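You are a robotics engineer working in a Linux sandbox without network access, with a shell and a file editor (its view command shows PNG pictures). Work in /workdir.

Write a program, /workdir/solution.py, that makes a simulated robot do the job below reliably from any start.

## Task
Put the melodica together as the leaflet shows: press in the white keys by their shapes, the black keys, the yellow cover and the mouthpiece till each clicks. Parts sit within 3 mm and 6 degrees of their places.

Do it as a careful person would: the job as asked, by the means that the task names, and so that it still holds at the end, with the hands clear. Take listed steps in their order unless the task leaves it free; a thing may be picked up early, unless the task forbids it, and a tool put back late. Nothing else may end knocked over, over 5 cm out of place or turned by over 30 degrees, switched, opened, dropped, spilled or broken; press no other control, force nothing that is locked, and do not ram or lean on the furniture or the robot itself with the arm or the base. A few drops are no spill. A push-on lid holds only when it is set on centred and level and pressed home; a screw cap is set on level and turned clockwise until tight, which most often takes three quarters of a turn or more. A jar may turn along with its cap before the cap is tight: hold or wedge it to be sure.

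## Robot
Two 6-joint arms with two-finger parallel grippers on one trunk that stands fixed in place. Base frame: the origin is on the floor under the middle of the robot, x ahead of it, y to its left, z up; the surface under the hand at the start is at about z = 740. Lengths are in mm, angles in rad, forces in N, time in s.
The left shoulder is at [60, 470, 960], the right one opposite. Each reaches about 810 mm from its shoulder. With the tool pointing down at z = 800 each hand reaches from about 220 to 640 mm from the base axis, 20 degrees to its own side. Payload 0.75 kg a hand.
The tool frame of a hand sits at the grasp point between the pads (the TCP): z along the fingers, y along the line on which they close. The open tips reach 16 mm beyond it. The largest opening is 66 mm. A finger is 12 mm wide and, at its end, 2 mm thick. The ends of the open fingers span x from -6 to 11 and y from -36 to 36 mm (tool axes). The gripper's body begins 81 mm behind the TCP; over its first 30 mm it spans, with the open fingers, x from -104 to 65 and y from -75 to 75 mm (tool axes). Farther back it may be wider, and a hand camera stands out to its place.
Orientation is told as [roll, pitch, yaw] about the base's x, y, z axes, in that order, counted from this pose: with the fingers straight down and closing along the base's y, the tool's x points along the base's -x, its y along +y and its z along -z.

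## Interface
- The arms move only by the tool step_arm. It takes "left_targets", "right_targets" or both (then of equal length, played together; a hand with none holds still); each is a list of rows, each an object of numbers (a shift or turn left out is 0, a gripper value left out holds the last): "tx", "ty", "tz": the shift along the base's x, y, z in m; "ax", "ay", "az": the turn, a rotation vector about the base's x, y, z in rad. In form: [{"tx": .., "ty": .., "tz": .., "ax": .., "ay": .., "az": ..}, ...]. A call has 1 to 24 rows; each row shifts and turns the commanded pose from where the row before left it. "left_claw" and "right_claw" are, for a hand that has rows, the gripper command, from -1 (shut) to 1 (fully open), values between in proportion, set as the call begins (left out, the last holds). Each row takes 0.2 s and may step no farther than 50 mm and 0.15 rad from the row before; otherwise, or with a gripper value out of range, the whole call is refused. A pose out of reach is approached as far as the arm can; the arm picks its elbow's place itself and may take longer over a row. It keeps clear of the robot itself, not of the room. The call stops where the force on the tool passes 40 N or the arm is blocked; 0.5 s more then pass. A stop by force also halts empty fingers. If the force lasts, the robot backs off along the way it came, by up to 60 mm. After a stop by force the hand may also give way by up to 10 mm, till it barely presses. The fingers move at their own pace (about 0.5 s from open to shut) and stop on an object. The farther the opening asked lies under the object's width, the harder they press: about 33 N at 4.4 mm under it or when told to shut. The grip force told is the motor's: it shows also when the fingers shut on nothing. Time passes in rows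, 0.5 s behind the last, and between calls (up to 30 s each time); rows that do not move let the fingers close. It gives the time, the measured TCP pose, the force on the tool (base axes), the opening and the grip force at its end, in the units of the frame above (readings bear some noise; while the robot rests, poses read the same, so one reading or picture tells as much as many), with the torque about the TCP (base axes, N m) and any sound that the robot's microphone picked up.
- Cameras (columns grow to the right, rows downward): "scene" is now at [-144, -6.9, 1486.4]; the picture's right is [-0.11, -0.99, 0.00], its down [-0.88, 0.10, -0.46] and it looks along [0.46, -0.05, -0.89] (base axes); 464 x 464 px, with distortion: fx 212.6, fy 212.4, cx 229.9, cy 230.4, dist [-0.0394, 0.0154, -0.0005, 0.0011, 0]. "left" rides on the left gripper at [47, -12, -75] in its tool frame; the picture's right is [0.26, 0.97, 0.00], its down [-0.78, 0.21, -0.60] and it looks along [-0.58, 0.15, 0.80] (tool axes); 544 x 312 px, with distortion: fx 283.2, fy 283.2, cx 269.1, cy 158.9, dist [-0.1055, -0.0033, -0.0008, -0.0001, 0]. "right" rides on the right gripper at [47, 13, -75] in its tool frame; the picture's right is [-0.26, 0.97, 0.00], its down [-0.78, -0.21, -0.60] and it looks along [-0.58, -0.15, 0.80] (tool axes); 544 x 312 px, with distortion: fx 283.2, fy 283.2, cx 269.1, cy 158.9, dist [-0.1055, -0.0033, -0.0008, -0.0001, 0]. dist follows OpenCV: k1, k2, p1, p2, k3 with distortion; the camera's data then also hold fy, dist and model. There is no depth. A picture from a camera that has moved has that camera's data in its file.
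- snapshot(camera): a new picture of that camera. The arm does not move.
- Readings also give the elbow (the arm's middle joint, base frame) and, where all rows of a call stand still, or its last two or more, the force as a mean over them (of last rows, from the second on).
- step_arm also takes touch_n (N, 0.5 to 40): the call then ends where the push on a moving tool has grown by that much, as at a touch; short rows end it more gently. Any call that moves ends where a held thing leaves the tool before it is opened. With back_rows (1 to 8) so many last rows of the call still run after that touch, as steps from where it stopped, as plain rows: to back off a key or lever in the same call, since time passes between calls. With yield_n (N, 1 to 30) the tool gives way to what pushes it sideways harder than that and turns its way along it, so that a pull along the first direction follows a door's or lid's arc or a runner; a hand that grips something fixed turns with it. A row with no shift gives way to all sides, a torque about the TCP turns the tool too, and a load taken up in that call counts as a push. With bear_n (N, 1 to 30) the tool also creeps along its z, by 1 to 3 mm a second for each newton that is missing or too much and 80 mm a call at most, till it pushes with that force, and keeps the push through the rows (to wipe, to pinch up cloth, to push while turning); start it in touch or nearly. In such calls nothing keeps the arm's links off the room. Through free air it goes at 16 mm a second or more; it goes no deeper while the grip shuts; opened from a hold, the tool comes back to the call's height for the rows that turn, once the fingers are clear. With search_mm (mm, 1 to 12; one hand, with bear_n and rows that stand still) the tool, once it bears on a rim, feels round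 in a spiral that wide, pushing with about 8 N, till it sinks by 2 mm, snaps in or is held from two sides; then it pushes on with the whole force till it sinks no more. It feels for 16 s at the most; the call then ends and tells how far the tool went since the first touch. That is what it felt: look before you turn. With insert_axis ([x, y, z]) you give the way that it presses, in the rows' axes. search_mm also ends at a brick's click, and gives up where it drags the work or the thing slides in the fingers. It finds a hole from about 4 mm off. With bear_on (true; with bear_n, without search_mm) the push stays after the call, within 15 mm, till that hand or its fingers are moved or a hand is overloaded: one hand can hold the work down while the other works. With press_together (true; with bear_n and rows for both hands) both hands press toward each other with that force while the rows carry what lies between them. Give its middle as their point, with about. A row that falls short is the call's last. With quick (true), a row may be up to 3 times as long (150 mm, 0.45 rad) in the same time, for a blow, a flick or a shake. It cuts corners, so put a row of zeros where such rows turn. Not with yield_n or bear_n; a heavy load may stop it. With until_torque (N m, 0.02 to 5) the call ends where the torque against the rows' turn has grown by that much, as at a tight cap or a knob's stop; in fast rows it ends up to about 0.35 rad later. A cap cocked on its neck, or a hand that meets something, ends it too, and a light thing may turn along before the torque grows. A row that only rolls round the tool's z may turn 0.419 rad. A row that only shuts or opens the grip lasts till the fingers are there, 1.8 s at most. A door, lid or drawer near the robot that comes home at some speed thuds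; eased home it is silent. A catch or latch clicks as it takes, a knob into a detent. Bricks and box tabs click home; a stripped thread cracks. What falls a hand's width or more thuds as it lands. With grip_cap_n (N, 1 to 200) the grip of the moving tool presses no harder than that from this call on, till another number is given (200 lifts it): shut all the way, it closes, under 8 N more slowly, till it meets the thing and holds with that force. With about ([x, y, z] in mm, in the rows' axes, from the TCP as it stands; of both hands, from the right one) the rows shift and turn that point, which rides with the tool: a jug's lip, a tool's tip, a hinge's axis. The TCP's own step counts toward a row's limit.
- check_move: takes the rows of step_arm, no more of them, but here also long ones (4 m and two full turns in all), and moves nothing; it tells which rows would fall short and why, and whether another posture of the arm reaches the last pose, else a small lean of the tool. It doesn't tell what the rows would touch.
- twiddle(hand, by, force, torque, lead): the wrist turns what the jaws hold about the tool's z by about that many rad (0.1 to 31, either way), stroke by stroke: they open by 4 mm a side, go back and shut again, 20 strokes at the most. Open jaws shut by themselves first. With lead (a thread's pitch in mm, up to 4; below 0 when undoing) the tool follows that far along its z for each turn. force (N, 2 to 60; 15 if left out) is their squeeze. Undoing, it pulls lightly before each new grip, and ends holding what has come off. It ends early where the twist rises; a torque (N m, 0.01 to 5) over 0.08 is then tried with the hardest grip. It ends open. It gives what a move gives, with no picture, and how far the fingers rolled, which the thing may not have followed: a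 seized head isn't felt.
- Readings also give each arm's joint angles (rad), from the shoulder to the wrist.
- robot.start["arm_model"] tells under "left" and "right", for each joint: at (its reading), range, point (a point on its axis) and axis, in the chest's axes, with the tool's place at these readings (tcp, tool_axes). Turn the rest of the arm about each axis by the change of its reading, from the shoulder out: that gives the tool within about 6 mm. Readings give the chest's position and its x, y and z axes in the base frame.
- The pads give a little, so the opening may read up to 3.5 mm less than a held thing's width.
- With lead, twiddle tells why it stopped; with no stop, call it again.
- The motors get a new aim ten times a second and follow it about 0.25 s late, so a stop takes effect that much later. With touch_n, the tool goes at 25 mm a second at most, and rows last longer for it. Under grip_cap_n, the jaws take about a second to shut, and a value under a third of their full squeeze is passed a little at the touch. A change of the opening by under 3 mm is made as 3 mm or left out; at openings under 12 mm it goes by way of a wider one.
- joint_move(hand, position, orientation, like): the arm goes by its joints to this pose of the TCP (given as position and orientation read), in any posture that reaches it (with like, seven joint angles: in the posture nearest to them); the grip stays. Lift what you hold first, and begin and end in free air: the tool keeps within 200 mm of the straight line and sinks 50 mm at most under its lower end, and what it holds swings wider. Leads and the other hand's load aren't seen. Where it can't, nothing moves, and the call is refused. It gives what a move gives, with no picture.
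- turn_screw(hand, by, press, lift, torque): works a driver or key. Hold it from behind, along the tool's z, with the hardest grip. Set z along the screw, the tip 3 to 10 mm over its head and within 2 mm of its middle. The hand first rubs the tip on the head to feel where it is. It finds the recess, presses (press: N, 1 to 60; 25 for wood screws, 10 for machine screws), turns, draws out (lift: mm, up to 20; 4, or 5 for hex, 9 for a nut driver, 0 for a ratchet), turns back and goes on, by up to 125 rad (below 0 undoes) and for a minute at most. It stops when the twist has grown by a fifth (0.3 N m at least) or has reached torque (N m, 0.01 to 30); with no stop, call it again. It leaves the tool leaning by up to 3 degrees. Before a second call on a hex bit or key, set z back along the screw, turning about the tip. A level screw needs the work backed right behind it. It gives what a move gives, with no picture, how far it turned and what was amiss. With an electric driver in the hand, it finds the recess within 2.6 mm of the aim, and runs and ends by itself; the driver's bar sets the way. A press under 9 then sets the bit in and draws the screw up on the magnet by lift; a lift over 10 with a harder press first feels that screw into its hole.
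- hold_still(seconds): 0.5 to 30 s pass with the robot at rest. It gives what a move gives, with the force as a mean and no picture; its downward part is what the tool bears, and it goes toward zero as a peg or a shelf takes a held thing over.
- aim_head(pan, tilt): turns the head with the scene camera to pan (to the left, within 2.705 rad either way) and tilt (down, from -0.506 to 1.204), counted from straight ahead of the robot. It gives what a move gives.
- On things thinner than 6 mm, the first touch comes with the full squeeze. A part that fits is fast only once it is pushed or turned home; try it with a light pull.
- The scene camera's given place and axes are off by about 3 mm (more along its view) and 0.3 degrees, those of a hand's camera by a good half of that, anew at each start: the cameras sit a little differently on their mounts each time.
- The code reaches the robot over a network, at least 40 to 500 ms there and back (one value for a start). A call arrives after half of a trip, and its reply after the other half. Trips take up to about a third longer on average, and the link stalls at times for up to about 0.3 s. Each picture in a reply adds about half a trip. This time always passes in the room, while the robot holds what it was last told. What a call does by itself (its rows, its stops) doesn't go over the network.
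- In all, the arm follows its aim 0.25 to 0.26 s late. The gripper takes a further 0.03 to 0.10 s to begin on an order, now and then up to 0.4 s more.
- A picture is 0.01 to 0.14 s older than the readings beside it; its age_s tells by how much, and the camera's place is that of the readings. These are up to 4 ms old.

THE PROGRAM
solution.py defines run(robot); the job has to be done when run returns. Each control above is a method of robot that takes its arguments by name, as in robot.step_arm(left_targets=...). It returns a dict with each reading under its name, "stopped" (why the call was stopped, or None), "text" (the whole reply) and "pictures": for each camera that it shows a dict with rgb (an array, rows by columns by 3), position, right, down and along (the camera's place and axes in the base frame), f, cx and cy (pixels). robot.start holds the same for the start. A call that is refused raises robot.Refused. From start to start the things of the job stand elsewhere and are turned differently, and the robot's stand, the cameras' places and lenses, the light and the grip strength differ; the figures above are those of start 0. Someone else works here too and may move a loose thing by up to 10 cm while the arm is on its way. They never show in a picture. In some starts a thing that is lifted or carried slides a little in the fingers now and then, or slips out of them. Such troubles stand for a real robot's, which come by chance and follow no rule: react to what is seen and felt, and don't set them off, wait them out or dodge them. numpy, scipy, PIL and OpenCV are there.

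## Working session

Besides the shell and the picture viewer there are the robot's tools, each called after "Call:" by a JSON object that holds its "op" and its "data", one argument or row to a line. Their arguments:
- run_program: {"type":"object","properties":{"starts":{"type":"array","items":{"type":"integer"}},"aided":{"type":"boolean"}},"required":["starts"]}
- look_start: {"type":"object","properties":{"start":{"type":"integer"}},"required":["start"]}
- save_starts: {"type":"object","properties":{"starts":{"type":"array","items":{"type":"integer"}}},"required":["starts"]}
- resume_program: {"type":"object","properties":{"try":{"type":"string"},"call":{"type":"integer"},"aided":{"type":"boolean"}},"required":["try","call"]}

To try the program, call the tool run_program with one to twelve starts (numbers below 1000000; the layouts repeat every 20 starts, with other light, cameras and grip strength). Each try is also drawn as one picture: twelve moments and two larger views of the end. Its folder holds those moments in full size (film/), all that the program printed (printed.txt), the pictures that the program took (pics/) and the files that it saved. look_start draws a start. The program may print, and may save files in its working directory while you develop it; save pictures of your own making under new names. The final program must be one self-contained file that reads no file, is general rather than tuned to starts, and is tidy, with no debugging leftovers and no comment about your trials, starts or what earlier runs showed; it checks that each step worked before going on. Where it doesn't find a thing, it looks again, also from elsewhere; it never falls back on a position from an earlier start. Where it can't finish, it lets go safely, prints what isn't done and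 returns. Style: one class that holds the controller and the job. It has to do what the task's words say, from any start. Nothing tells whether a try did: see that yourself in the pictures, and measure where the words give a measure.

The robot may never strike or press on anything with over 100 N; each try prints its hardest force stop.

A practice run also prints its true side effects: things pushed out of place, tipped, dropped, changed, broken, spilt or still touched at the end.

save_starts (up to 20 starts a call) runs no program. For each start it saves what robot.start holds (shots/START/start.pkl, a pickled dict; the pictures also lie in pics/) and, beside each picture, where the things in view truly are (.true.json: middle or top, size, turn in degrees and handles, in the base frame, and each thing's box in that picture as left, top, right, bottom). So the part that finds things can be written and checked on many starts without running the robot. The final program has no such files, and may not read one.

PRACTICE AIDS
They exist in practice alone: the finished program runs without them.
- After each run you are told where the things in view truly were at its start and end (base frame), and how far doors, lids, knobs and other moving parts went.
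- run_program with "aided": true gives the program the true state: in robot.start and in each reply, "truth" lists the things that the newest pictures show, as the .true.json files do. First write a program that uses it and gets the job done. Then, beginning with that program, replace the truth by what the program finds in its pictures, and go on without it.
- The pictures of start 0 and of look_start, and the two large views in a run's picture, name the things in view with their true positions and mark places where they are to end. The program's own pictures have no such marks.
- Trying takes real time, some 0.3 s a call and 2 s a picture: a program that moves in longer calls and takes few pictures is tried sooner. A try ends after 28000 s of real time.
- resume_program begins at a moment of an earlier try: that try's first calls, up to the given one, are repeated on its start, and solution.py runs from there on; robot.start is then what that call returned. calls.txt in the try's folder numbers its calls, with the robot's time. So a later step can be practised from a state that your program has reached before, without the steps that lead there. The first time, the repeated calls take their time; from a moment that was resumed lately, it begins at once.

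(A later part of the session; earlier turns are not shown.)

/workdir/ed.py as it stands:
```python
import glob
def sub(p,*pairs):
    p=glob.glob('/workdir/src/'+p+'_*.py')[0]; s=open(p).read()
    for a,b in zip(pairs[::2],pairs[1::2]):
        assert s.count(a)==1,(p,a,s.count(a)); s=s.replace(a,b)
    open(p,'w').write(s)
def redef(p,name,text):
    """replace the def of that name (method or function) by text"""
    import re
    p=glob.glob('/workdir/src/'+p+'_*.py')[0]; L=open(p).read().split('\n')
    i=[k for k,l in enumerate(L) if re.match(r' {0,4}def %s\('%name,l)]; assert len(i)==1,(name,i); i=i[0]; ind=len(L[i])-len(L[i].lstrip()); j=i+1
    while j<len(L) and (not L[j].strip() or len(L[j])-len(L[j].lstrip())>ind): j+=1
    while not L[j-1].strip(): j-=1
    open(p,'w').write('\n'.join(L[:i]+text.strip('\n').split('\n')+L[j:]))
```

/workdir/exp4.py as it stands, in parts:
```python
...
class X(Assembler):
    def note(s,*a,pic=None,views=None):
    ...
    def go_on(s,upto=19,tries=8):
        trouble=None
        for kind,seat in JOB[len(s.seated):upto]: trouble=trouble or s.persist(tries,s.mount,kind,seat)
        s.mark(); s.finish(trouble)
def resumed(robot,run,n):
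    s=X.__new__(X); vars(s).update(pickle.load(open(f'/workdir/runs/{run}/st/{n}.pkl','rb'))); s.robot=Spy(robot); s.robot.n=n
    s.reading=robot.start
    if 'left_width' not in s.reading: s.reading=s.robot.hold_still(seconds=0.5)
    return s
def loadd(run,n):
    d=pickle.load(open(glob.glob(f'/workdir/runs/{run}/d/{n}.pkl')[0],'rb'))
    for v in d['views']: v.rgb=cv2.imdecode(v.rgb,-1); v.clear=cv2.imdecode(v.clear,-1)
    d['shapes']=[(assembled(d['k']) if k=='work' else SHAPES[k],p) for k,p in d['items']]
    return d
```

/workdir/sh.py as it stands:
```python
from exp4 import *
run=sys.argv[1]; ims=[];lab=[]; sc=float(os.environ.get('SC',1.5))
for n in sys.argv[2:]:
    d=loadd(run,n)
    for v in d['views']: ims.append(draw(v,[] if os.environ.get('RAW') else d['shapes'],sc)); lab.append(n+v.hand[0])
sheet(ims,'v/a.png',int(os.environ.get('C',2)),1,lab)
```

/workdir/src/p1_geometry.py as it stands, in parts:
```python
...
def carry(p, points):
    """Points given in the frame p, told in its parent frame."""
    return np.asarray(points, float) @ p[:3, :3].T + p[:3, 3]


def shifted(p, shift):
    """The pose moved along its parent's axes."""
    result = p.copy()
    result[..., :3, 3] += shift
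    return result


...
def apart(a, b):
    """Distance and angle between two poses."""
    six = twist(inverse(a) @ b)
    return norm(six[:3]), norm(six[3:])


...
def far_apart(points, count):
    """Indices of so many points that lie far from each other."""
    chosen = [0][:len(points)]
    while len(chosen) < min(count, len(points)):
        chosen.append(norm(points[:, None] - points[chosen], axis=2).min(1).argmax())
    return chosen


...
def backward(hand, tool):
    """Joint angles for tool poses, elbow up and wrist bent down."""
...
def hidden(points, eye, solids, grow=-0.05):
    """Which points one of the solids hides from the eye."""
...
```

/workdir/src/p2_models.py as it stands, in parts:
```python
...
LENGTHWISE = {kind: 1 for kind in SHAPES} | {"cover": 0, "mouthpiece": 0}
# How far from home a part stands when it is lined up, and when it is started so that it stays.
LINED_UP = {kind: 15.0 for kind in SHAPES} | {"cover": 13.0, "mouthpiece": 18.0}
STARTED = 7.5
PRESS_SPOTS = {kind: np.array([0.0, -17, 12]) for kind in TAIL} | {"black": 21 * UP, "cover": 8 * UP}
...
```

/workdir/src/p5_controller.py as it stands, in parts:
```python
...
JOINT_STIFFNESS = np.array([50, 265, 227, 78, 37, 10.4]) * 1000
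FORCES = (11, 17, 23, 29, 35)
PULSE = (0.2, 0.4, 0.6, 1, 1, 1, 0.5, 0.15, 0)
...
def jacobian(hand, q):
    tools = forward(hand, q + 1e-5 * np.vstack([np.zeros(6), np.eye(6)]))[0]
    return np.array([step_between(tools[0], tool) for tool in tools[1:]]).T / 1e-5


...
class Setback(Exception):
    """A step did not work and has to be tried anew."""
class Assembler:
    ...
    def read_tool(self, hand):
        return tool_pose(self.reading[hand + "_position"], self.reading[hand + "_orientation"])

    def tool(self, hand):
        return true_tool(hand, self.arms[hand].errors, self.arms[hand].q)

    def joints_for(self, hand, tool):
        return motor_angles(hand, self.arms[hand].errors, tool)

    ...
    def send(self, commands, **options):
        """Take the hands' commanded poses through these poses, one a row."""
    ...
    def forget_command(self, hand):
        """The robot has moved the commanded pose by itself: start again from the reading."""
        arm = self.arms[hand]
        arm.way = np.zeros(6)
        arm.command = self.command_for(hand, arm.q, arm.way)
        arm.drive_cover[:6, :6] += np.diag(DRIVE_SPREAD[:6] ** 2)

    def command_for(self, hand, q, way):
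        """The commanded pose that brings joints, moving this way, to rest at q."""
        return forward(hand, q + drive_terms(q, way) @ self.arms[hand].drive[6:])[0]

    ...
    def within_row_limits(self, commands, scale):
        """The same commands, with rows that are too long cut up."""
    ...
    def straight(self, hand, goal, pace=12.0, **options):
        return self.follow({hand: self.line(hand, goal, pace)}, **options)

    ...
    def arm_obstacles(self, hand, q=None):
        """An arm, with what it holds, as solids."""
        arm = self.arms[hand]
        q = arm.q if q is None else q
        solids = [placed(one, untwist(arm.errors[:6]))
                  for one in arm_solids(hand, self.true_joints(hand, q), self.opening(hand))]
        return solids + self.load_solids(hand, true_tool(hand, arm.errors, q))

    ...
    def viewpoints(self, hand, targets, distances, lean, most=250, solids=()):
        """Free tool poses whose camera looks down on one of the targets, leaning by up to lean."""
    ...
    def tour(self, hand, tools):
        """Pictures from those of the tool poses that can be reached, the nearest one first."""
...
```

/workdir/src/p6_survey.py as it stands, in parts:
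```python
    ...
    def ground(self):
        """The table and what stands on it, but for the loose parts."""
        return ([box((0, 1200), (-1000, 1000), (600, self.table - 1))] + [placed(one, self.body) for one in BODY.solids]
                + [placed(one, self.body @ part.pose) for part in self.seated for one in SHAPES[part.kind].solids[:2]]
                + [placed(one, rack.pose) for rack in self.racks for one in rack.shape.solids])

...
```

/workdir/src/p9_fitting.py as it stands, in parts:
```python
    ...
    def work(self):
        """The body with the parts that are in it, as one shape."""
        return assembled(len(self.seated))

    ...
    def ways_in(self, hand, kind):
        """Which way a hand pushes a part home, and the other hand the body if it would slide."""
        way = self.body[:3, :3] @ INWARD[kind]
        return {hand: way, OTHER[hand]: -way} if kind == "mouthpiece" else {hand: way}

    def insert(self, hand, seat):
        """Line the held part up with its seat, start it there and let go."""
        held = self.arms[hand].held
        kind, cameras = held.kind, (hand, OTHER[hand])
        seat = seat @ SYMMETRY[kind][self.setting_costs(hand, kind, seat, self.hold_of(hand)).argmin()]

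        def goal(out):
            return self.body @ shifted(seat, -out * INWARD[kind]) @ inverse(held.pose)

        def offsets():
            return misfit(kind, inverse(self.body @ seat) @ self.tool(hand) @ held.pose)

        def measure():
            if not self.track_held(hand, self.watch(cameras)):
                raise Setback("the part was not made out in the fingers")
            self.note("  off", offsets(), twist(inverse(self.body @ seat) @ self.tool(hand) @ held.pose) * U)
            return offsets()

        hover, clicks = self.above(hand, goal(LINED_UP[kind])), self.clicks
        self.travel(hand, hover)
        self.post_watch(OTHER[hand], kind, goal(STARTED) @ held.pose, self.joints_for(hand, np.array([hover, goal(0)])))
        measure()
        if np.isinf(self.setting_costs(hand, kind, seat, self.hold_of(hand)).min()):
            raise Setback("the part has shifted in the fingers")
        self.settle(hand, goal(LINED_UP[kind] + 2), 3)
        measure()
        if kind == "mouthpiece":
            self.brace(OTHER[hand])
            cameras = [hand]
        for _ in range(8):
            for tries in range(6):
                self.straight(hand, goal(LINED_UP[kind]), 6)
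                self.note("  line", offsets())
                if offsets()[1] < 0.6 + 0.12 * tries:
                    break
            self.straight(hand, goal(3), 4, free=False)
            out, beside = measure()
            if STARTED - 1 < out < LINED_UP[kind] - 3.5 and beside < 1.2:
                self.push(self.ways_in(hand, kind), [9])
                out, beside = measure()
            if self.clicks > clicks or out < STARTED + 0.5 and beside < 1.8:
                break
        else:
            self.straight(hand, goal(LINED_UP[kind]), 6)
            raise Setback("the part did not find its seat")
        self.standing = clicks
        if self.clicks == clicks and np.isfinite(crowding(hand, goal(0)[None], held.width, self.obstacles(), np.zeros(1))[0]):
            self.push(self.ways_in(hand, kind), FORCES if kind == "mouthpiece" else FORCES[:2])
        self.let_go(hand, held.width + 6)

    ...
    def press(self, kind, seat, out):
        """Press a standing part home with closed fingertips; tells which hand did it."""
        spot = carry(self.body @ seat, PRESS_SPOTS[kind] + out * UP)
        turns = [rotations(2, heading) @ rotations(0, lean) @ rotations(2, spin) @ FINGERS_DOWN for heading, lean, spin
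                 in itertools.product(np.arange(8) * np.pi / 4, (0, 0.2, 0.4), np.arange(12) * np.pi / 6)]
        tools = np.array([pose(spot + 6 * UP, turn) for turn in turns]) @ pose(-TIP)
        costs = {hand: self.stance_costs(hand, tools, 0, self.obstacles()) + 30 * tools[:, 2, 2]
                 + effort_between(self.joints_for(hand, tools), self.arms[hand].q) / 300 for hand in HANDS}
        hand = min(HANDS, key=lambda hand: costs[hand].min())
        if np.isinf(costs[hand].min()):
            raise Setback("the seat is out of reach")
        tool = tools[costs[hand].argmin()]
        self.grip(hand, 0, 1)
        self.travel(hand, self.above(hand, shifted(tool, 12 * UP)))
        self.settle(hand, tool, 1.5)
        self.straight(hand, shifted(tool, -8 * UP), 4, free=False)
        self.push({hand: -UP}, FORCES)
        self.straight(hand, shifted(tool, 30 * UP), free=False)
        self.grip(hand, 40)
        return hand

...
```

Call:
{"op": "resume_program", "data": {
  "try": "021_start0",
  "call": 391
}}

```text
start 0: the program ran to its end; ended at 653 s after 180 calls; force stops 0; side effects: melodica white is still touched; picture: runs/022_start0/film.png
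truly, at the start (base frame, mm): melodica body middle [430.0, -65.0, 758.0], turned -94.0 degrees; white melodica key middle [348.0, -378.0, 758.0], turned -90.0 degrees; white melodica key middle [348.0, -243.0, 758.0], turned -90.0 degrees; white melodica key middle [488.0, -333.0, 758.0], turned -90.0 degrees; white melodica key middle [373.0, -497.0, 750.0], turned 67.0 degrees; white melodica key middle [348.0, -288.0, 758.0], turned -90.0 degrees; white melodica key middle [488.0, -378.0, 758.0], turned -90.0 degrees; white melodica key middle [488.0, -243.0, 758.0], turned -90.0 degrees; white melodica key middle [348.0, -333.0, 758.0], turned -90.0 degrees; white melodica key middle [505.0, -489.0, 753.0], turned 12.0 degrees; white melodica key middle [488.0, -288.0, 758.0], turned -90.0 degrees; black melodica key middle [612.0, 443.0, 748.0], turned 76.0 degrees; black melodica key middle [567.0, 380.0, 762.0], turned -58.0 degrees; black melodica key middle [288.0, 209.0, 745.0], turned 2.0 degrees; black melodica key middle [531.0, 143.0, 745.0], turned 113.0 degrees; black melodica key middle [703.0, 405.0, 749.0], turned 40.0 degrees
truly, at the end (base frame, mm): melodica body middle [435.0, -43.0, 758.0], turned -97.0 degrees; white melodica key middle [348.0, -378.0, 758.0], turned -90.0 degrees; white melodica key middle [348.0, -243.0, 758.0], turned -90.0 degrees; white melodica key middle [488.0, -333.0, 758.0], turned -90.0 degrees; white melodica key middle [439.0, 54.0, 765.0], turned -97.0 degrees; white melodica key middle [348.0, -288.0, 758.0], turned -90.0 degrees; white melodica key middle [488.0, -378.0, 758.0], turned -90.0 degrees; white melodica key middle [434.0, 11.0, 772.0], turned -97.0 degrees; white melodica key middle [348.0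, -333.0, 758.0], turned -90.0 degrees; white melodica key middle [437.0, 32.0, 766.0], turned -97.0 degrees; white melodica key middle [488.0, -288.0, 758.0], turned -90.0 degrees; black melodica key middle [612.0, 443.0, 748.0], turned 76.0 degrees; black melodica key middle [567.0, 380.0, 762.0], turned -58.0 degrees; black melodica key middle [288.0, 209.0, 745.0], turned 2.0 degrees; black melodica key middle [531.0, 143.0, 745.0], turned 113.0 degrees; black melodica key middle [703.0, 405.0, 749.0], turned 40.0 degrees
```

```bash
cd /workdir && grep " E " runs/022_start0/trace.txt | cut -d' ' -f4- | awk 'NR<=22{print;next} NR>28{sub(/\] \[.*/,"]");print}' | head -100
```

```text
q [1.1 0.9 1.1 -0.9 1.0 1.7]
18.0 [0.1 -1.1 18.1 -0.3 -0.1 -0.2] [2.7 34.1 -5.1 -13.2 -10.1 29.2] [1.0 0.0 -3.1 7.7 5.3 -3.6]
18.0 [0.4 -0.7 19.4 -0.0 -0.1 -0.2] [-0.7 30.6 -2.5 -19.1 -18.8 30.6] [1.3 -2.3 -0.7 3.0 6.1 -1.0]
18.0 [0.3 -0.6 18.8 0.1 0.1 -0.3] [-0.8 27.2 -1.3 -14.5 -23.9 28.9] [1.5 -1.8 1.6 -1.0 3.3 6.7]
18.0 [-1.8 0.6 21.2 -0.0 0.4 -0.1] [0.6 40.1 -3.9 -13.0 -15.4 29.5] [-0.6 -2.1 -7.7 4.5 1.7 -4.0]
18.0 [1.3 -0.3 16.9 -0.2 -0.3 0.1] [0.8 33.0 -6.3 -11.9 -13.6 29.2] [-0.8 -1.1 4.7 1.8 -1.1 -3.8]
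18.0 [-0.0 -0.2 17.6 -0.0 0.0 -0.2] [-0.8 30.4 7.0 -16.0 -24.3 29.5] [0.4 2.2 -3.3 1.7 2.9 1.1]
18.0 [-0.4 -0.2 19.2 -0.2 -0.1 0.0] [-0.5 28.6 4.3 -15.9 -17.7 33.0] [-0.4 -0.8 -4.7 7.0 3.2 -8.7]
18.0 [0.6 -0.8 15.8 -0.2 0.0 -0.1] [-0.1 30.3 3.9 -17.3 -23.6 33.4] [0.4 1.2 4.1 0.6 -2.8 4.5]
small
30.4 [0.2 0.6 31.9 0.3 0.3 -0.3] [0.0 6.1 -1.1 -2.5 -2.1 2.5] [0.1 -2.8 3.0 -5.7 0.6 10.2]
28.9 [-0.9 0.3 29.8 0.2 0.4 -0.0] [-0.1 5.7 -3.1 4.3 -2.3 -7.5] [0.2 -1.8 1.6 -4.0 -3.8 7.6]
26.8 [-0.0 -0.0 26.4 0.0 0.0 0.1] [-0.2 5.6 -1.8 2.2 1.7 -4.2] [0.1 0.2 1.6 -1.6 -1.9 1.2]
23.4 [-0.1 0.0 23.5 0.0 -0.1 0.0] [-0.1 6.4 -2.1 -1.3 -1.8 4.5] [0.3 1.2 -2.6 0.4 2.3 -2.7]
20.5 [0.2 -0.1 19.9 0.0 -0.1 -0.1] [-0.3 4.4 2.0 -2.9 -5.4 7.4] [0.5 2.0 -1.6 -0.2 2.3 1.0]
16.9 [0.9 -0.5 17.1 -0.0 -0.3 -0.1] [-0.5 5.1 0.7 -2.9 -6.0 4.8] [0.6 -1.0 0.6 2.0 4.7 -3.5]
31.9 [0.1 0.2 32.9 -0.0 0.1 0.1] [0.8 6.0 -2.0 1.0 2.5 3.5] [-0.7 -3.8 3.6 -0.1 -2.7 0.1]
29.9 [-0.1 -0.1 30.8 -0.0 0.1 0.1] [0.7 7.4 -3.8 -1.6 0.6 3.1] [-0.3 -3.4 3.5 -0.2 -3.1 -0.8]
27.8 [0.1 1.0 29.8 0.3 0.2 -0.1] [0.3 7.4 -3.7 -1.7 0.8 4.4] [-0.6 -3.3 1.8 -4.9 0.6 4.4]
26.8 [-0.6 -0.3 26.3 -0.1 0.1 0.3] [0.6 5.2 -1.9 4.0 -1.7 -2.8] [-0.4 -0.7 2.2 1.2 -6.2 -1.5]
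23.3 [-0.1 -0.2 25.3 -0.1 0.0 0.2] [0.4 7.5 -2.8 -4.3 2.5 7.3] [-0.6 -5.9 3.2 3.6 -1.9 -5.8]
22.3 [0.9 0.0 21.1 -0.0 -0.2 0.1] [0.6 7.8 -3.4 -4.5 0.8 7.4] [-0.6 0.5 3.1 -0.8 -1.0 -0.8]
ratchet
15.0 [-0.7 0.9 16.0 0.3 0.4 0.0]
14.5 [-0.4 -0.2 14.5 -0.1 -0.1 0.1]
11.5 [0.1 -0.8 11.0 -0.1 0.4 0.1]
8.0 [-0.4 -0.4 9.5 -0.1 0.1 0.2]
6.5 [-1.0 0.1 9.8 0.3 0.2 0.1]
10.8 [0.1 -1.0 9.9 -0.1 0.2 -0.0]
10.9 [-0.1 -0.2 11.3 0.1 0.1 -0.0]
8.3 [-0.6 0.2 9.7 0.2 0.0 -0.1]
6.7 [-1.9 0.9 9.6 0.4 0.5 0.1]
10.6 [0.1 -0.6 13.4 -0.1 -0.0 0.3]
10.4 [0.2 0.4 10.9 0.2 -0.0 -0.1]
7.9 [0.0 0.5 9.6 0.2 -0.0 0.0]
6.6 [-0.1 0.6 9.6 0.2 -0.0 0.0]
6.6 [-1.3 0.8 9.5 0.3 0.6 -0.2]
10.5 [0.2 -0.2 10.5 -0.2 -0.3 -0.2]
7.5 [-2.0 1.0 9.5 0.3 0.0 0.2]
10.5 [-1.9 0.2 10.1 -0.0 0.2 0.1]
end [-1.4 0.2 10.6 -1.4 0.1 0.2]
ratchet
15.0 [0.3 1.4 14.1 -0.1 -0.3 0.0]
14.5 [-1.8 -1.2 14.1 -0.1 -0.1 0.2]
14.5 [-1.9 0.9 15.1 0.3 0.5 0.0]
14.5 [0.2 0.5 13.5 0.2 0.1 -0.2]
10.5 [-0.9 -0.1 12.9 0.1 0.4 0.2]
13.9 [-0.7 -0.8 12.2 -0.1 0.2 0.1]
13.2 [-0.5 -0.8 12.2 -0.1 0.2 0.1]
13.2 [0.7 -0.3 12.5 -0.1 0.0 0.0]
9.5 [0.4 0.2 9.9 0.2 0.3 -0.1]
6.9 [-0.8 0.5 10.2 0.3 0.1 -0.0]
11.2 [0.4 -0.6 10.8 -0.1 0.0 0.0]
7.8 [0.5 0.2 9.9 0.2 0.2 0.1]
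6.9 [-0.0 0.7 9.8 0.3 0.1 0.1]
6.8 [-0.0 0.7 9.7 0.2 0.1 0.1]
6.7 [-0.8 0.7 9.6 0.1 0.1 0.2]
10.6 [-0.3 0.9 9.5 0.1 0.0 0.0]
10.5 [0.0 0.9 9.4 0.1 -0.1 0.1]
end [0.3 0.4 9.8 -0.7 -0.2 -0.1]
ratchet
15.0 [-1.2 0.2 15.9 0.1 -0.0 0.1]
14.5 [-1.4 0.9 16.0 0.1 0.2 0.1]
14.5 [0.3 0.3 14.2 0.1 0.1 -0.2]
11.2 [-1.4 0.1 13.0 -0.0 0.3 0.3]
14.0 [-0.8 0.3 16.2 0.1 0.2 0.3]
14.5 [1.2 -0.5 14.2 -0.1 0.2 -0.1]
14.5 [1.3 -0.6 14.2 -0.0 0.2 -0.1]
14.5 [1.4 -0.5 14.0 -0.0 0.2 -0.1]
14.5 [1.4 -0.5 14.0 -0.0 0.2 -0.1]
14.5 [0.7 -0.2 13.9 -0.0 0.2 -0.1]
10.9 [0.8 0.7 10.7 0.1 -0.2 0.1]
11.7 [-0.7 0.9 15.3 0.1 0.3 -0.1]
14.5 [1.5 -0.5 13.0 -0.2 -0.3 0.1]
14.0 [0.5 -0.1 14.1 0.1 0.0 -0.1]
11.1 [0.8 0.3 10.3 0.1 -0.1 -0.1]
11.3 [-0.1 0.6 11.9 0.1 -0.2 0.2]
8.9 [-0.8 0.6 10.5 0.0 0.3 0.3]
end [-0.4 0.3 10.7 -0.3 0.2 0.1]
ratchet
15.0 [2.3 -0.4 13.3 -0.2 -0.3 0.2]
14.3 [1.9 -0.2 13.8 -0.2 -0.2 0.2]
14.5 [1.3 -0.0 14.1 -0.2 -0.1 0.3]
14.5 [0.4 0.3 14.3 -0.2 0.0 0.3]
11.3 [1.0 0.3 11.8 0.1 -0.1 0.1]
12.8 [-1.2 0.8 15.0 0.1 0.2 0.0]
14.5 [0.9 -0.2 13.5 -0.1 0.0 -0.1]
14.5 [0.9 0.0 14.1 0.0 -0.0 -0.3]
14.5 [0.5 -0.1 14.1 0.0 -0.1 -0.1]
11.1 [-0.9 0.3 11.7 0.1 0.4 -0.3]
12.7 [0.3 -0.1 11.6 -0.0 -0.1 0.0]
8.6 [-1.6 1.1 10.2 0.4 0.4 -0.2]
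11.2 [-0.8 0.1 9.9 -0.0 0.3 -0.3]
10.9 [-0.4 -0.1 10.1 -0.1 -0.3 0.1]
7.1 [-1.5 0.5 10.0 0.2 0.6 -0.2]
11.0 [-0.9 -0.3 9.8 -0.1 0.1 0.1]
10.8 [-1.2 -0.0 10.8 0.0 0.2 0.0]
end [-1.0 -0.0 11.1 -0.4 0.1 -0.0]
ratchet
15.0 [0.0 -0.0 16.0 0.2 0.1 -0.1]
```

```bash
cd /workdir && grep "E end\|PICK\|CHAIN" runs/022_start0/trace.txt; grep " E " runs/022_start0/trace.txt | cut -d' ' -f4- | awk '{sub(/\] \[.*/,"]");print}' | tail -n +106 | tr '\n' ';'; N=$(grep "E end" runs/022_start0/trace.txt | sed -n 2p | cut -d' ' -f1 | tr -d '#'); RAW=1 SC=1.7 python sh.py 022_start0 $N
```

```text
#391 t463 PICK R right [489.8 -239.7 763.0] [0.0 -0.0 1.0] 4.46 ([2.7 13.6 7.3] [0.0 0.7 -0.7])
#403 t480 CHAIN right 2.83 ([2.8 8.2 7.5] [-0.0 0.7 -0.7])
#468 t554 E end [-1.4 0.2 10.6 -1.4 0.1 0.2]
#490 t575 E end [0.3 0.4 9.8 -0.7 -0.2 -0.1]
#512 t597 E end [-0.4 0.3 10.7 -0.3 0.2 0.1]
#534 t618 E end [-1.0 -0.0 11.1 -0.4 0.1 -0.0]
#556 t639 E end [-2.9 0.3 12.3 -0.2 0.1 0.2]
#571 t653 E end [-0.4 -0.0 5.4 1.1 -0.5 -0.5]
15.0 [0.0 -0.0 16.0 0.2 0.1 -0.1];13.0 [-0.9 0.3 12.9 0.2 -0.0 -0.2];13.9 [-0.5 -1.1 15.7 -0.2 0.2 -0.2];14.5 [-0.4 -0.3 14.8 0.2 -0.1 0.2];11.8 [-0.9 0.5 12.1 0.2 0.1 -0.0];13.1 [-0.3 0.1 12.9 -0.3 -0.0 -0.0];9.9 [0.4 0.7 10.2 0.1 -0.1 0.4];11.2 [0.4 0.6 10.1 0.1 -0.0 0.5];11.1 [0.3 0.5 10.3 0.0 -0.0 0.5];7.3 [-0.3 1.2 10.3 0.2 -0.0 0.2];11.3 [0.0 0.7 10.1 -0.2 -0.1 0.1];7.1 [-0.8 1.4 10.4 0.5 0.1 -0.0];11.4 [-0.6 0.3 9.9 0.1 -0.0 0.0];6.9 [-1.4 0.7 9.9 0.3 0.1 0.3];10.9 [0.7 -0.5 10.8 -0.1 -0.0 -0.2];11.8 [0.2 -0.4 12.7 0.0 -0.0 0.0];9.7 [-3.1 1.1 12.5 0.1 0.2 0.4];end [-2.9 0.3 12.3 -0.2 0.1 0.2];ratchet;15.0 [0.1 0.5 14.2 -0.1 -0.1 -0.0];11.2 [-0.1 0.5 11.4 0.2 0.4 0.0];8.4 [-0.3 0.9 8.9 0.1 -0.1 0.2];9.9 [0.8 -0.2 10.1 -0.0 0.3 -0.3];11.1 [-0.9 -0.3 11.9 -0.2 -0.2 0.3];12.9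 [-0.4 0.2 12.5 0.1 0.0 -0.1];9.5 [-0.7 0.8 11.4 0.1 0.1 0.2];12.4 [-0.2 0.8 13.6 0.1 0.0 -0.0];10.6 [0.5 0.5 8.5 -0.0 -0.4 0.0];5.5 [0.8 0.8 6.4 0.2 -0.4 0.0];end [-0.4 -0.0 5.4 1.1 -0.5 -0.5];
```

View /workdir/v/a.png

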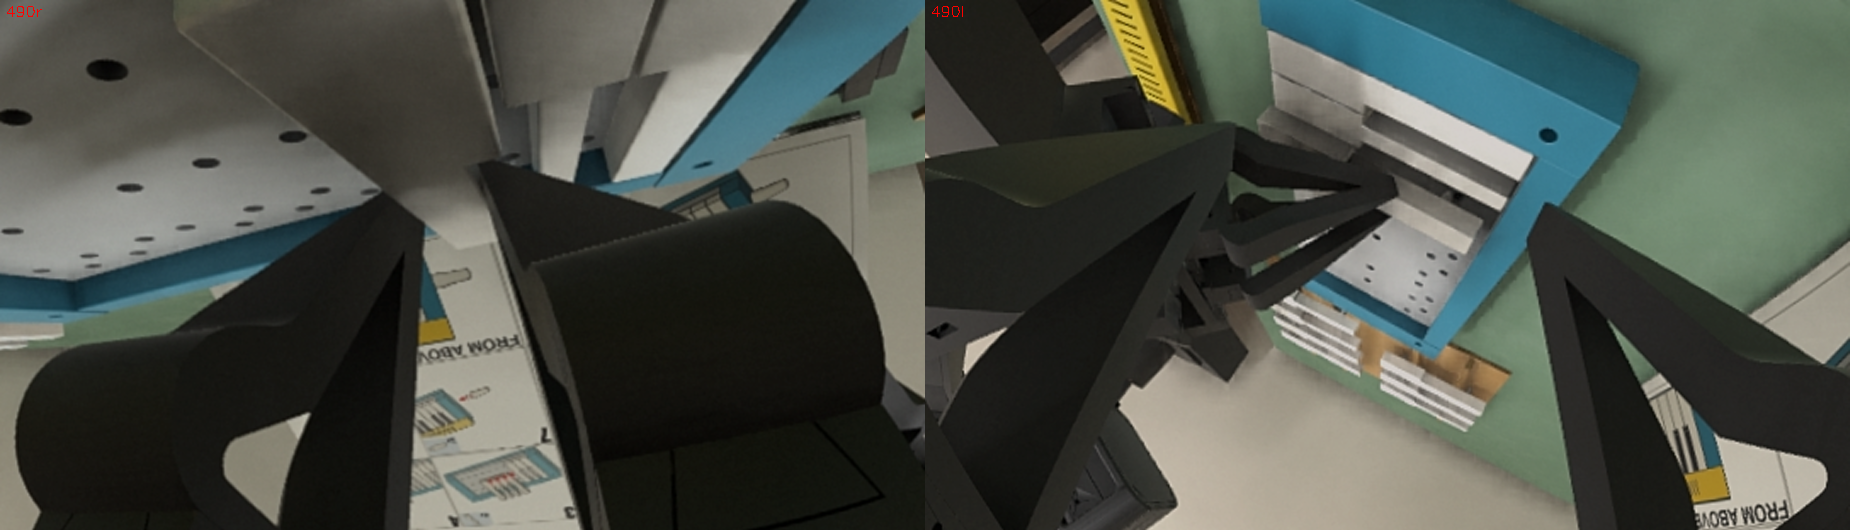

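```bash
cd /workdir && python - <<'EOF'
from ed import *
sub('p2','''# How far from home a part stands when it is lined up, and when it is started so that it stays.
LINED_UP = {kind: 15.0 for kind in SHAPES} | {"cover": 13.0, "mouthpiece": 18.0}
''','''# How far from home a part stands at the mouth of its seat, and when it is started so that it stays.
MOUTH = {kind: PEG_LENGTH for kind in SHAPES} | {"mouthpiece": 14.0}
''')
sub('p5','FORCES = (11, 17, 23, 29, 35)','FORCES = (7, 12, 17, 23, 30)')
redef('p9','push','''
    def push(self, ways, forces, far=20.0):
        """Push with each hand its way, harder each time, till a click is heard or a hand has gone so far."""
        starts, clicks = {hand: self.tool(hand) for hand in ways}, self.clicks
        for force in forces:
            commands = {}
            for hand, way in ways.items():
                gone = (self.tool(hand) - starts[hand])[:3, 3] @ way
                q, ahead = (self.joints_for(hand, shifted(starts[hand], (gone + more) * way)) for more in (0, 2))
                lead = force * way @ jacobian(hand, q)[:3] / JOINT_STIFFNESS
                sliding = np.clip((ahead - q) / 0.001, -1, 1)
                commands[hand] = [self.command_for(hand, q + share * (lead + ahead - q), min(3 * share, 1) * sliding)
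                                  for share in PULSE]
            self.send(self.within_row_limits(commands, 1))
            self.note("push", force, self.clicks - clicks, *[(self.tool(h) - starts[h])[:3, 3] @ self.body[:3, :3] for h in ways], self.reading["stopped"])
            if self.clicks > clicks or max(apart(self.tool(hand), starts[hand])[0] for hand in ways) > far:
                break
''')
s=open('src/p9_fitting.py').read()
a=s.index('        for _ in range(8):\n            for tries'); b=s.index('        self.standing = clicks')
s=s[:a]+'''        before, pushes = np.inf, 0
        for step in range(1, 30):
            out, beside = offsets()
            if step % 6 == 0 or out < mouth + 1.7 and beside < 1.4:
                out, beside = measure()
            if out < mouth + 1.7 and beside < 1.3:
                pushes += 1
                self.push(self.ways_in(hand, kind), FORCES[:1 + pushes], max(out - 5, 0))
                out, beside = measure()
            if self.clicks > clicks or out < STARTED + 0.3 and beside < 1.8 or pushes == 4:
                break
            onward = beside < 1.1 and out < before - 1.5
            aim, before = (max(out - 5.5, mouth - 1.5), out) if onward else (mouth + 5.5, np.inf)
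            self.note("  line", out, beside, aim)
            self.straight(hand, goal(aim), 6, free=aim > mouth + 3.5)
        if self.clicks == clicks and (out > STARTED + 0.3 or beside > 1.8):
            self.straight(hand, goal(mouth + 8), 6, free=False)
            raise Setback("the part did not find its seat")
'''+s[b:]
s=s.replace('kind, cameras = held.kind, (hand, OTHER[hand])','kind, mouth, cameras = held.kind, MOUTH[held.kind], (hand, OTHER[hand])').replace('goal(LINED_UP[kind] + 2)','goal(mouth + 8)').replace('goal(LINED_UP[kind])','goal(mouth + 8)').replace('else FORCES[:2])','else FORCES[1:3])').replace('self.push({hand: -UP}, FORCES)','self.push({hand: -UP}, FORCES[1:])')
open('src/p9_fitting.py','w').write(s)
EOF
cat > solution.py <<'EOF'
import sys; sys.path.insert(0,'/workdir')
from exp4 import *
def run(robot):
    s=resumed(robot,'021_start0',391); s.go_on(19,3)
EOF
cat > tr.sh <<'EOF'
#!/bin/bash
# tr.sh RUN from to [exclude-regex]
grep -Ev "${4:- body | held }" /workdir/runs/$1/trace.txt | awk -F'[# ]' -v a=$2 -v b=$3 '$2>=a && $2<=b' | sed -E 's/ t[0-9]+ +/ /; s/-0\.0([] ])/0\1/g; s/\.0([] ])/\1/g; s/ None$//' | cut -c1-${W:-170}
EOF
chmod +x tr.sh
cat > summ.py <<'EOF'
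import sys,re,glob
for r in sorted(glob.glob('/workdir/runs/%s*/trace.txt'%sys.argv[1]),key=lambda r:int(re.search(r'start(\d+)',r)[1])):
    o=''
    for l in open(r):
        w=l.split(); t=w[2]
        if t=='MARK': o+=' |%s%s:'%(w[3],w[0] if len(sys.argv)>2 else '')
        elif t=='PICK': o+=w[3][0]
        elif t=='grip': o+='g'
        elif t=='line': o+='.'
        elif t=='push': o+=w[3]+('!' if w[4]!='0' else ',')
        elif t=='inspect': o+='(%.0f)'%float(w[5]) if float(w[3])>.55 else '(%.0f?%s)'%(float(w[5]),w[3])
        elif t=='SETBACK': o+='<%s %s>'%(w[0],' '.join(w[3:]).replace('the ',''))
        elif t=='UPSET': o+='^'
        elif t in('about','stock','nudge'): o+='['+t+']'
    print(r.split('/')[-2],o.replace('(-0)','').replace('(0)','').replace('(-1)',''),l.split()[0],l.split()[1])
EOF
```

```text
(no output)
```

Call:
{"op": "resume_program", "data": {
  "try": "021_start0",
  "call": 391
}}

```text
start 0: the program ran to its end; ended at 672 s after 172 calls; force stops 0; side effects: none; picture: runs/023_start0/film.png
truly, at the start (base frame, mm): melodica body middle [430.0, -65.0, 758.0], turned -94.0 degrees; white melodica key middle [348.0, -378.0, 758.0], turned -90.0 degrees; white melodica key middle [348.0, -243.0, 758.0], turned -90.0 degrees; white melodica key middle [488.0, -333.0, 758.0], turned -90.0 degrees; white melodica key middle [373.0, -497.0, 750.0], turned 67.0 degrees; white melodica key middle [348.0, -288.0, 758.0], turned -90.0 degrees; white melodica key middle [488.0, -378.0, 758.0], turned -90.0 degrees; white melodica key middle [488.0, -243.0, 758.0], turned -90.0 degrees; white melodica key middle [348.0, -333.0, 758.0], turned -90.0 degrees; white melodica key middle [505.0, -489.0, 753.0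], turned 12.0 degrees; white melodica key middle [488.0, -288.0, 758.0], turned -90.0 degrees; black melodica key middle [612.0, 443.0, 748.0], turned 76.0 degrees; black melodica key middle [567.0, 380.0, 762.0], turned -58.0 degrees; black melodica key middle [288.0, 209.0, 745.0], turned 2.0 degrees; black melodica key middle [531.0, 143.0, 745.0], turned 113.0 degrees; black melodica key middle [703.0, 405.0, 749.0], turned 40.0 degrees
truly, at the end (base frame, mm): melodica body middle [438.0, -39.0, 758.0], turned -97.0 degrees; white melodica key middle [348.0, -378.0, 758.0], turned -90.0 degrees; white melodica key middle [348.0, -243.0, 758.0], turned -90.0 degrees; white melodica key middle [488.0, -333.0, 758.0], turned -90.0 degrees; white melodica key middle [443.0, 58.0, 766.0], turned -97.0 degrees; white melodica key middle [348.0, -288.0, 758.0], turned -90.0 degrees; white melodica key middle [488.0, -378.0, 758.0], turned -90.0 degrees; white melodica key middle [397.0, -509.0, 748.0], turned 166.0 degrees; white melodica key middle [348.0, -333.0, 758.0], turned -90.0 degrees; white melodica key middle [440.0, 37.0, 766.0], turned -97.0 degrees; white melodica key middle [488.0, -288.0, 758.0], turned -90.0 degrees; black melodica key middle [612.0, 443.0, 748.0], turned 76.0 degrees; black melodica key middle [567.0, 380.0, 762.0], turned -58.0 degrees; black melodica key middle [288.0, 209.0, 745.0], turned 2.0 degrees; black melodica key middle [531.0, 143.0, 745.0], turned 113.0 degrees; black melodica key middle [703.0, 405.0, 749.0], turned 40.0 degrees
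Stopped: the part did not find its seat. Not in place: 8 x white key, 7 x black key, 1 x cover, 1 x mouthpiece.
```

```bash
cd /workdir && ./tr.sh 023_start0 405 470
```

```text
#408 off (41.88 1.67) [-0.7 -1.5 41.6 0.5 -0.1 0.2]
#411 off (17.41 0.72) [0.5 -0.3 17.4 0 -0.1 -0.3]
#411 line 17.41 0.72 11.91
#412 line 10.20 1.68 14.50
#413 line 12.12 0.27 7.50
#414 line 9.63 2.54 14.50
#415 line 13.80 1.37 14.50
#418 off (14.08 0.42) [-0.1 -0.3 13.6 -0.8 0 -0.1]
#418 line 14.08 0.42 8.58
#421 off (10.05 0.80) [0.6 -0.4 9.9 0.3 0 0.1]
#422 push 7 0 [0.4 0.2 -1.2]
#423 push 12 0 [-0.5 0.1 -1.2]
#425 off (9.92 0.94) [0.5 -0.4 9 -1.4 -0.4 0.4]
#425 line 9.92 0.94 7.50
#428 off (10.37 0.50) [0.1 -0.2 9.9 -0.7 0.1 0.4]
#429 push 7 0 [0.2 0.1 -0.9]
#430 push 12 0 [-1.2 0.7 -0.8]
#431 push 17 0 [-1.4 0.7 -0.9]
#433 off (10.00 1.36) [-0.9 0.5 9.1 -1.4 0.1 0.5]
#433 line 10.00 1.36 14.50
#434 line 14.28 0.47 8.78
#437 off (10.67 0.25) [0.1 -0.2 10.4 -0.4 -0.2 0]
#438 push 7 0 [-1.4 1.1 -1]
#439 push 12 0 [-0.9 1.2 -0.1]
#440 push 17 0 [-1.5 0.7 -1.1]
#441 push 23 0 [-2 0.9 -1.2]
#443 off (9.78 1.08) [-0.8 0.1 9.1 -1.1 -0.5 0.4]
#443 line 9.78 1.08 7.50
#444 line 10.37 2.28 14.50
#447 off (12.88 0.52) [0.4 0.3 12.6 -0.4 -0.3 0.1]
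#447 line 12.88 0.52 7.50
#448 line 10.50 1.47 14.50
#449 line 12.42 1.70 14.50
#450 line 14.04 1.23 14.50
#451 line 14.03 1.02 8.53
#454 off (10.39 0.45) [0.3 0 10.1 -0.5 0.1 -0.3]
#455 push 7 0 [-0.7 0.5 -0.7]
#456 push 12 0 [-0.9 0.5 -0.7]
#457 push 17 0 [-2.2 1 -1]
#458 push 23 0 [-1.8 0.6 -1]
#459 push 30 0 [-1.2 0.5 -2.1]
#461 off (9.68 0.44) [-0.3 0.3 9.1 -0.9 -0.2 0.1]
#462 SETBACK the part did not find its seat
#463 MARK 2 cpu 17.07
#463 CHAIN right 4.61 ([2.9 7.3 5.4] [0 0.8 -0.6])
#467 off (41.70 0.89) [0.6 0.6 41.6 0.2 -0.1 -0.1]
#470 off (18.39 0.60) [0.1 0.6 18.3 -0.1 0.1 -0.2]
#470 line 18.39 0.60 12.89
```

```bash
cd /workdir && cat >> exp4.py <<'EOF'
def midway(robot,run,mark,n):
    s=resumed(robot,run,mark); d=loadd(run,n); s.body=d['body']; s.robot.n=n; s.reading=s.robot.hold_still(seconds=0.5)
    for h in HANDS: s.arms[h].held=d['held'][h]; s.arms[h].q=backward(h,s.read_tool(h)); s.forget_command(h)
    return s
EOF
cat > solution.py <<'EOF'
import sys; sys.path.insert(0,'/workdir')
from exp4 import *
def run(robot):
    s=midway(robot,'023_start0',391,425); h='left'; o='right'; seat=JOB[2][1]; V=[]
    for peg in PEGS['R']:
        c=carry(s.body@seat,(*peg,1)); sol=s.arm_obstacles(o); T=s.viewpoints(h,c,(100,260),1.45,3000,sol); E=(T@s.arms[h].mount)[:,:3,3]
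        P=c+np.array([[3,3,0],[-3,-3,0],[3,-3,0],[-3,3,0],[0,0,2]])
        ok=np.array([not hidden(P,e,sol[:-2]+s.ground()[1:]).any() for e in E]); T=T[ok];E=E[ok]; print(len(T))
        near=np.argsort(norm(E-c,axis=1))[:15]
        V+=s.tour(h,T[near][far_apart(E[near],2)])
    s.note('x',pic=(V,[(SHAPES['R'],s.tool(o)@s.arms[o].held.pose),(s.work(),s.body)]))
EOF
```

```text
(no output)
```

Call:
{"op": "resume_program", "data": {
  "try": "023_start0",
  "call": 425
}}

```text
start 0: the program ran to its end; ended at 512 s after 5 calls; force stops 0; side effects: melodica white is still touched; picture: runs/024_start0/film.png
truly, at the start (base frame, mm): melodica body middle [430.0, -65.0, 758.0], turned -94.0 degrees; white melodica key middle [348.0, -378.0, 758.0], turned -90.0 degrees; white melodica key middle [348.0, -243.0, 758.0], turned -90.0 degrees; white melodica key middle [488.0, -333.0, 758.0], turned -90.0 degrees; white melodica key middle [373.0, -497.0, 750.0], turned 67.0 degrees; white melodica key middle [348.0, -288.0, 758.0], turned -90.0 degrees; white melodica key middle [488.0, -378.0, 758.0], turned -90.0 degrees; white melodica key middle [488.0, -243.0, 758.0], turned -90.0 degrees; white melodica key middle [348.0, -333.0, 758.0], turned -90.0 degrees; white melodica key middle [505.0, -489.0, 753.0], turned 12.0 degrees; white melodica key middle [488.0, -288.0, 758.0], turned -90.0 degrees; black melodica key middle [612.0, 443.0, 748.0], turned 76.0 degrees; black melodica key middle [567.0, 380.0, 762.0], turned -58.0 degrees; black melodica key middle [288.0, 209.0, 745.0], turned 2.0 degrees; black melodica key middle [531.0, 143.0, 745.0], turned 113.0 degrees; black melodica key middle [703.0, 405.0, 749.0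], turned 40.0 degrees
truly, at the end (base frame, mm): melodica body middle [436.0, -42.0, 758.0], turned -97.0 degrees; white melodica key middle [348.0, -378.0, 758.0], turned -90.0 degrees; white melodica key middle [348.0, -243.0, 758.0], turned -90.0 degrees; white melodica key middle [488.0, -333.0, 758.0], turned -90.0 degrees; white melodica key middle [440.0, 55.0, 765.0], turned -97.0 degrees; white melodica key middle [348.0, -288.0, 758.0], turned -90.0 degrees; white melodica key middle [488.0, -378.0, 758.0], turned -90.0 degrees; white melodica key middle [428.0, 13.0, 775.0], turned -96.0 degrees; white melodica key middle [348.0, -333.0, 758.0], turned -90.0 degrees; white melodica key middle [437.0, 34.0, 766.0], turned -97.0 degrees; white melodica key middle [488.0, -288.0, 758.0], turned -90.0 degrees; black melodica key middle [612.0, 443.0, 748.0], turned 76.0 degrees; black melodica key middle [567.0, 380.0, 762.0], turned -58.0 degrees; black melodica key middle [288.0, 209.0, 745.0], turned 2.0 degrees; black melodica key middle [531.0, 143.0, 745.0], turned 113.0 degrees; black melodica key middle [703.0, 405.0, 749.0], turned 40.0 degrees
0
15
```

```bash
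cd /workdir && ls && wc -l src/* && ls runs/024_start0/d
```

```text
__pycache__
a1.py
a10.py
a2.py
a3.py
a4.py
a5.py
a6.py
a7.py
a8.py
a9.py
b1.py
b2.py
b3.py
b4.py
b5.py
b6.py
b7.py
b8.py
b9.py
c1.py
c2.py
c3.py
dev.py
devlib.py
ed.py
exp1.py
exp2.py
exp3.py
exp4.py
hyst.pkl
mock.py
mock0.py
mont.py
pics
plot.py
runs
sh.py
sheet.py
shots
show.py
solution.py
src
start0
summ.py
tr.sh
util.py
v
   315 src/p1_geometry.py
   164 src/p2_models.py
   274 src/p3_vision.py
   241 src/p4_finding.py
   100 src/p4g_grasps.py
   477 src/p5_controller.py
    96 src/p6_survey.py
   111 src/p7_planning.py
   160 src/p8_handling.py
   278 src/p9_fitting.py
  2216 total
430.pkl
```

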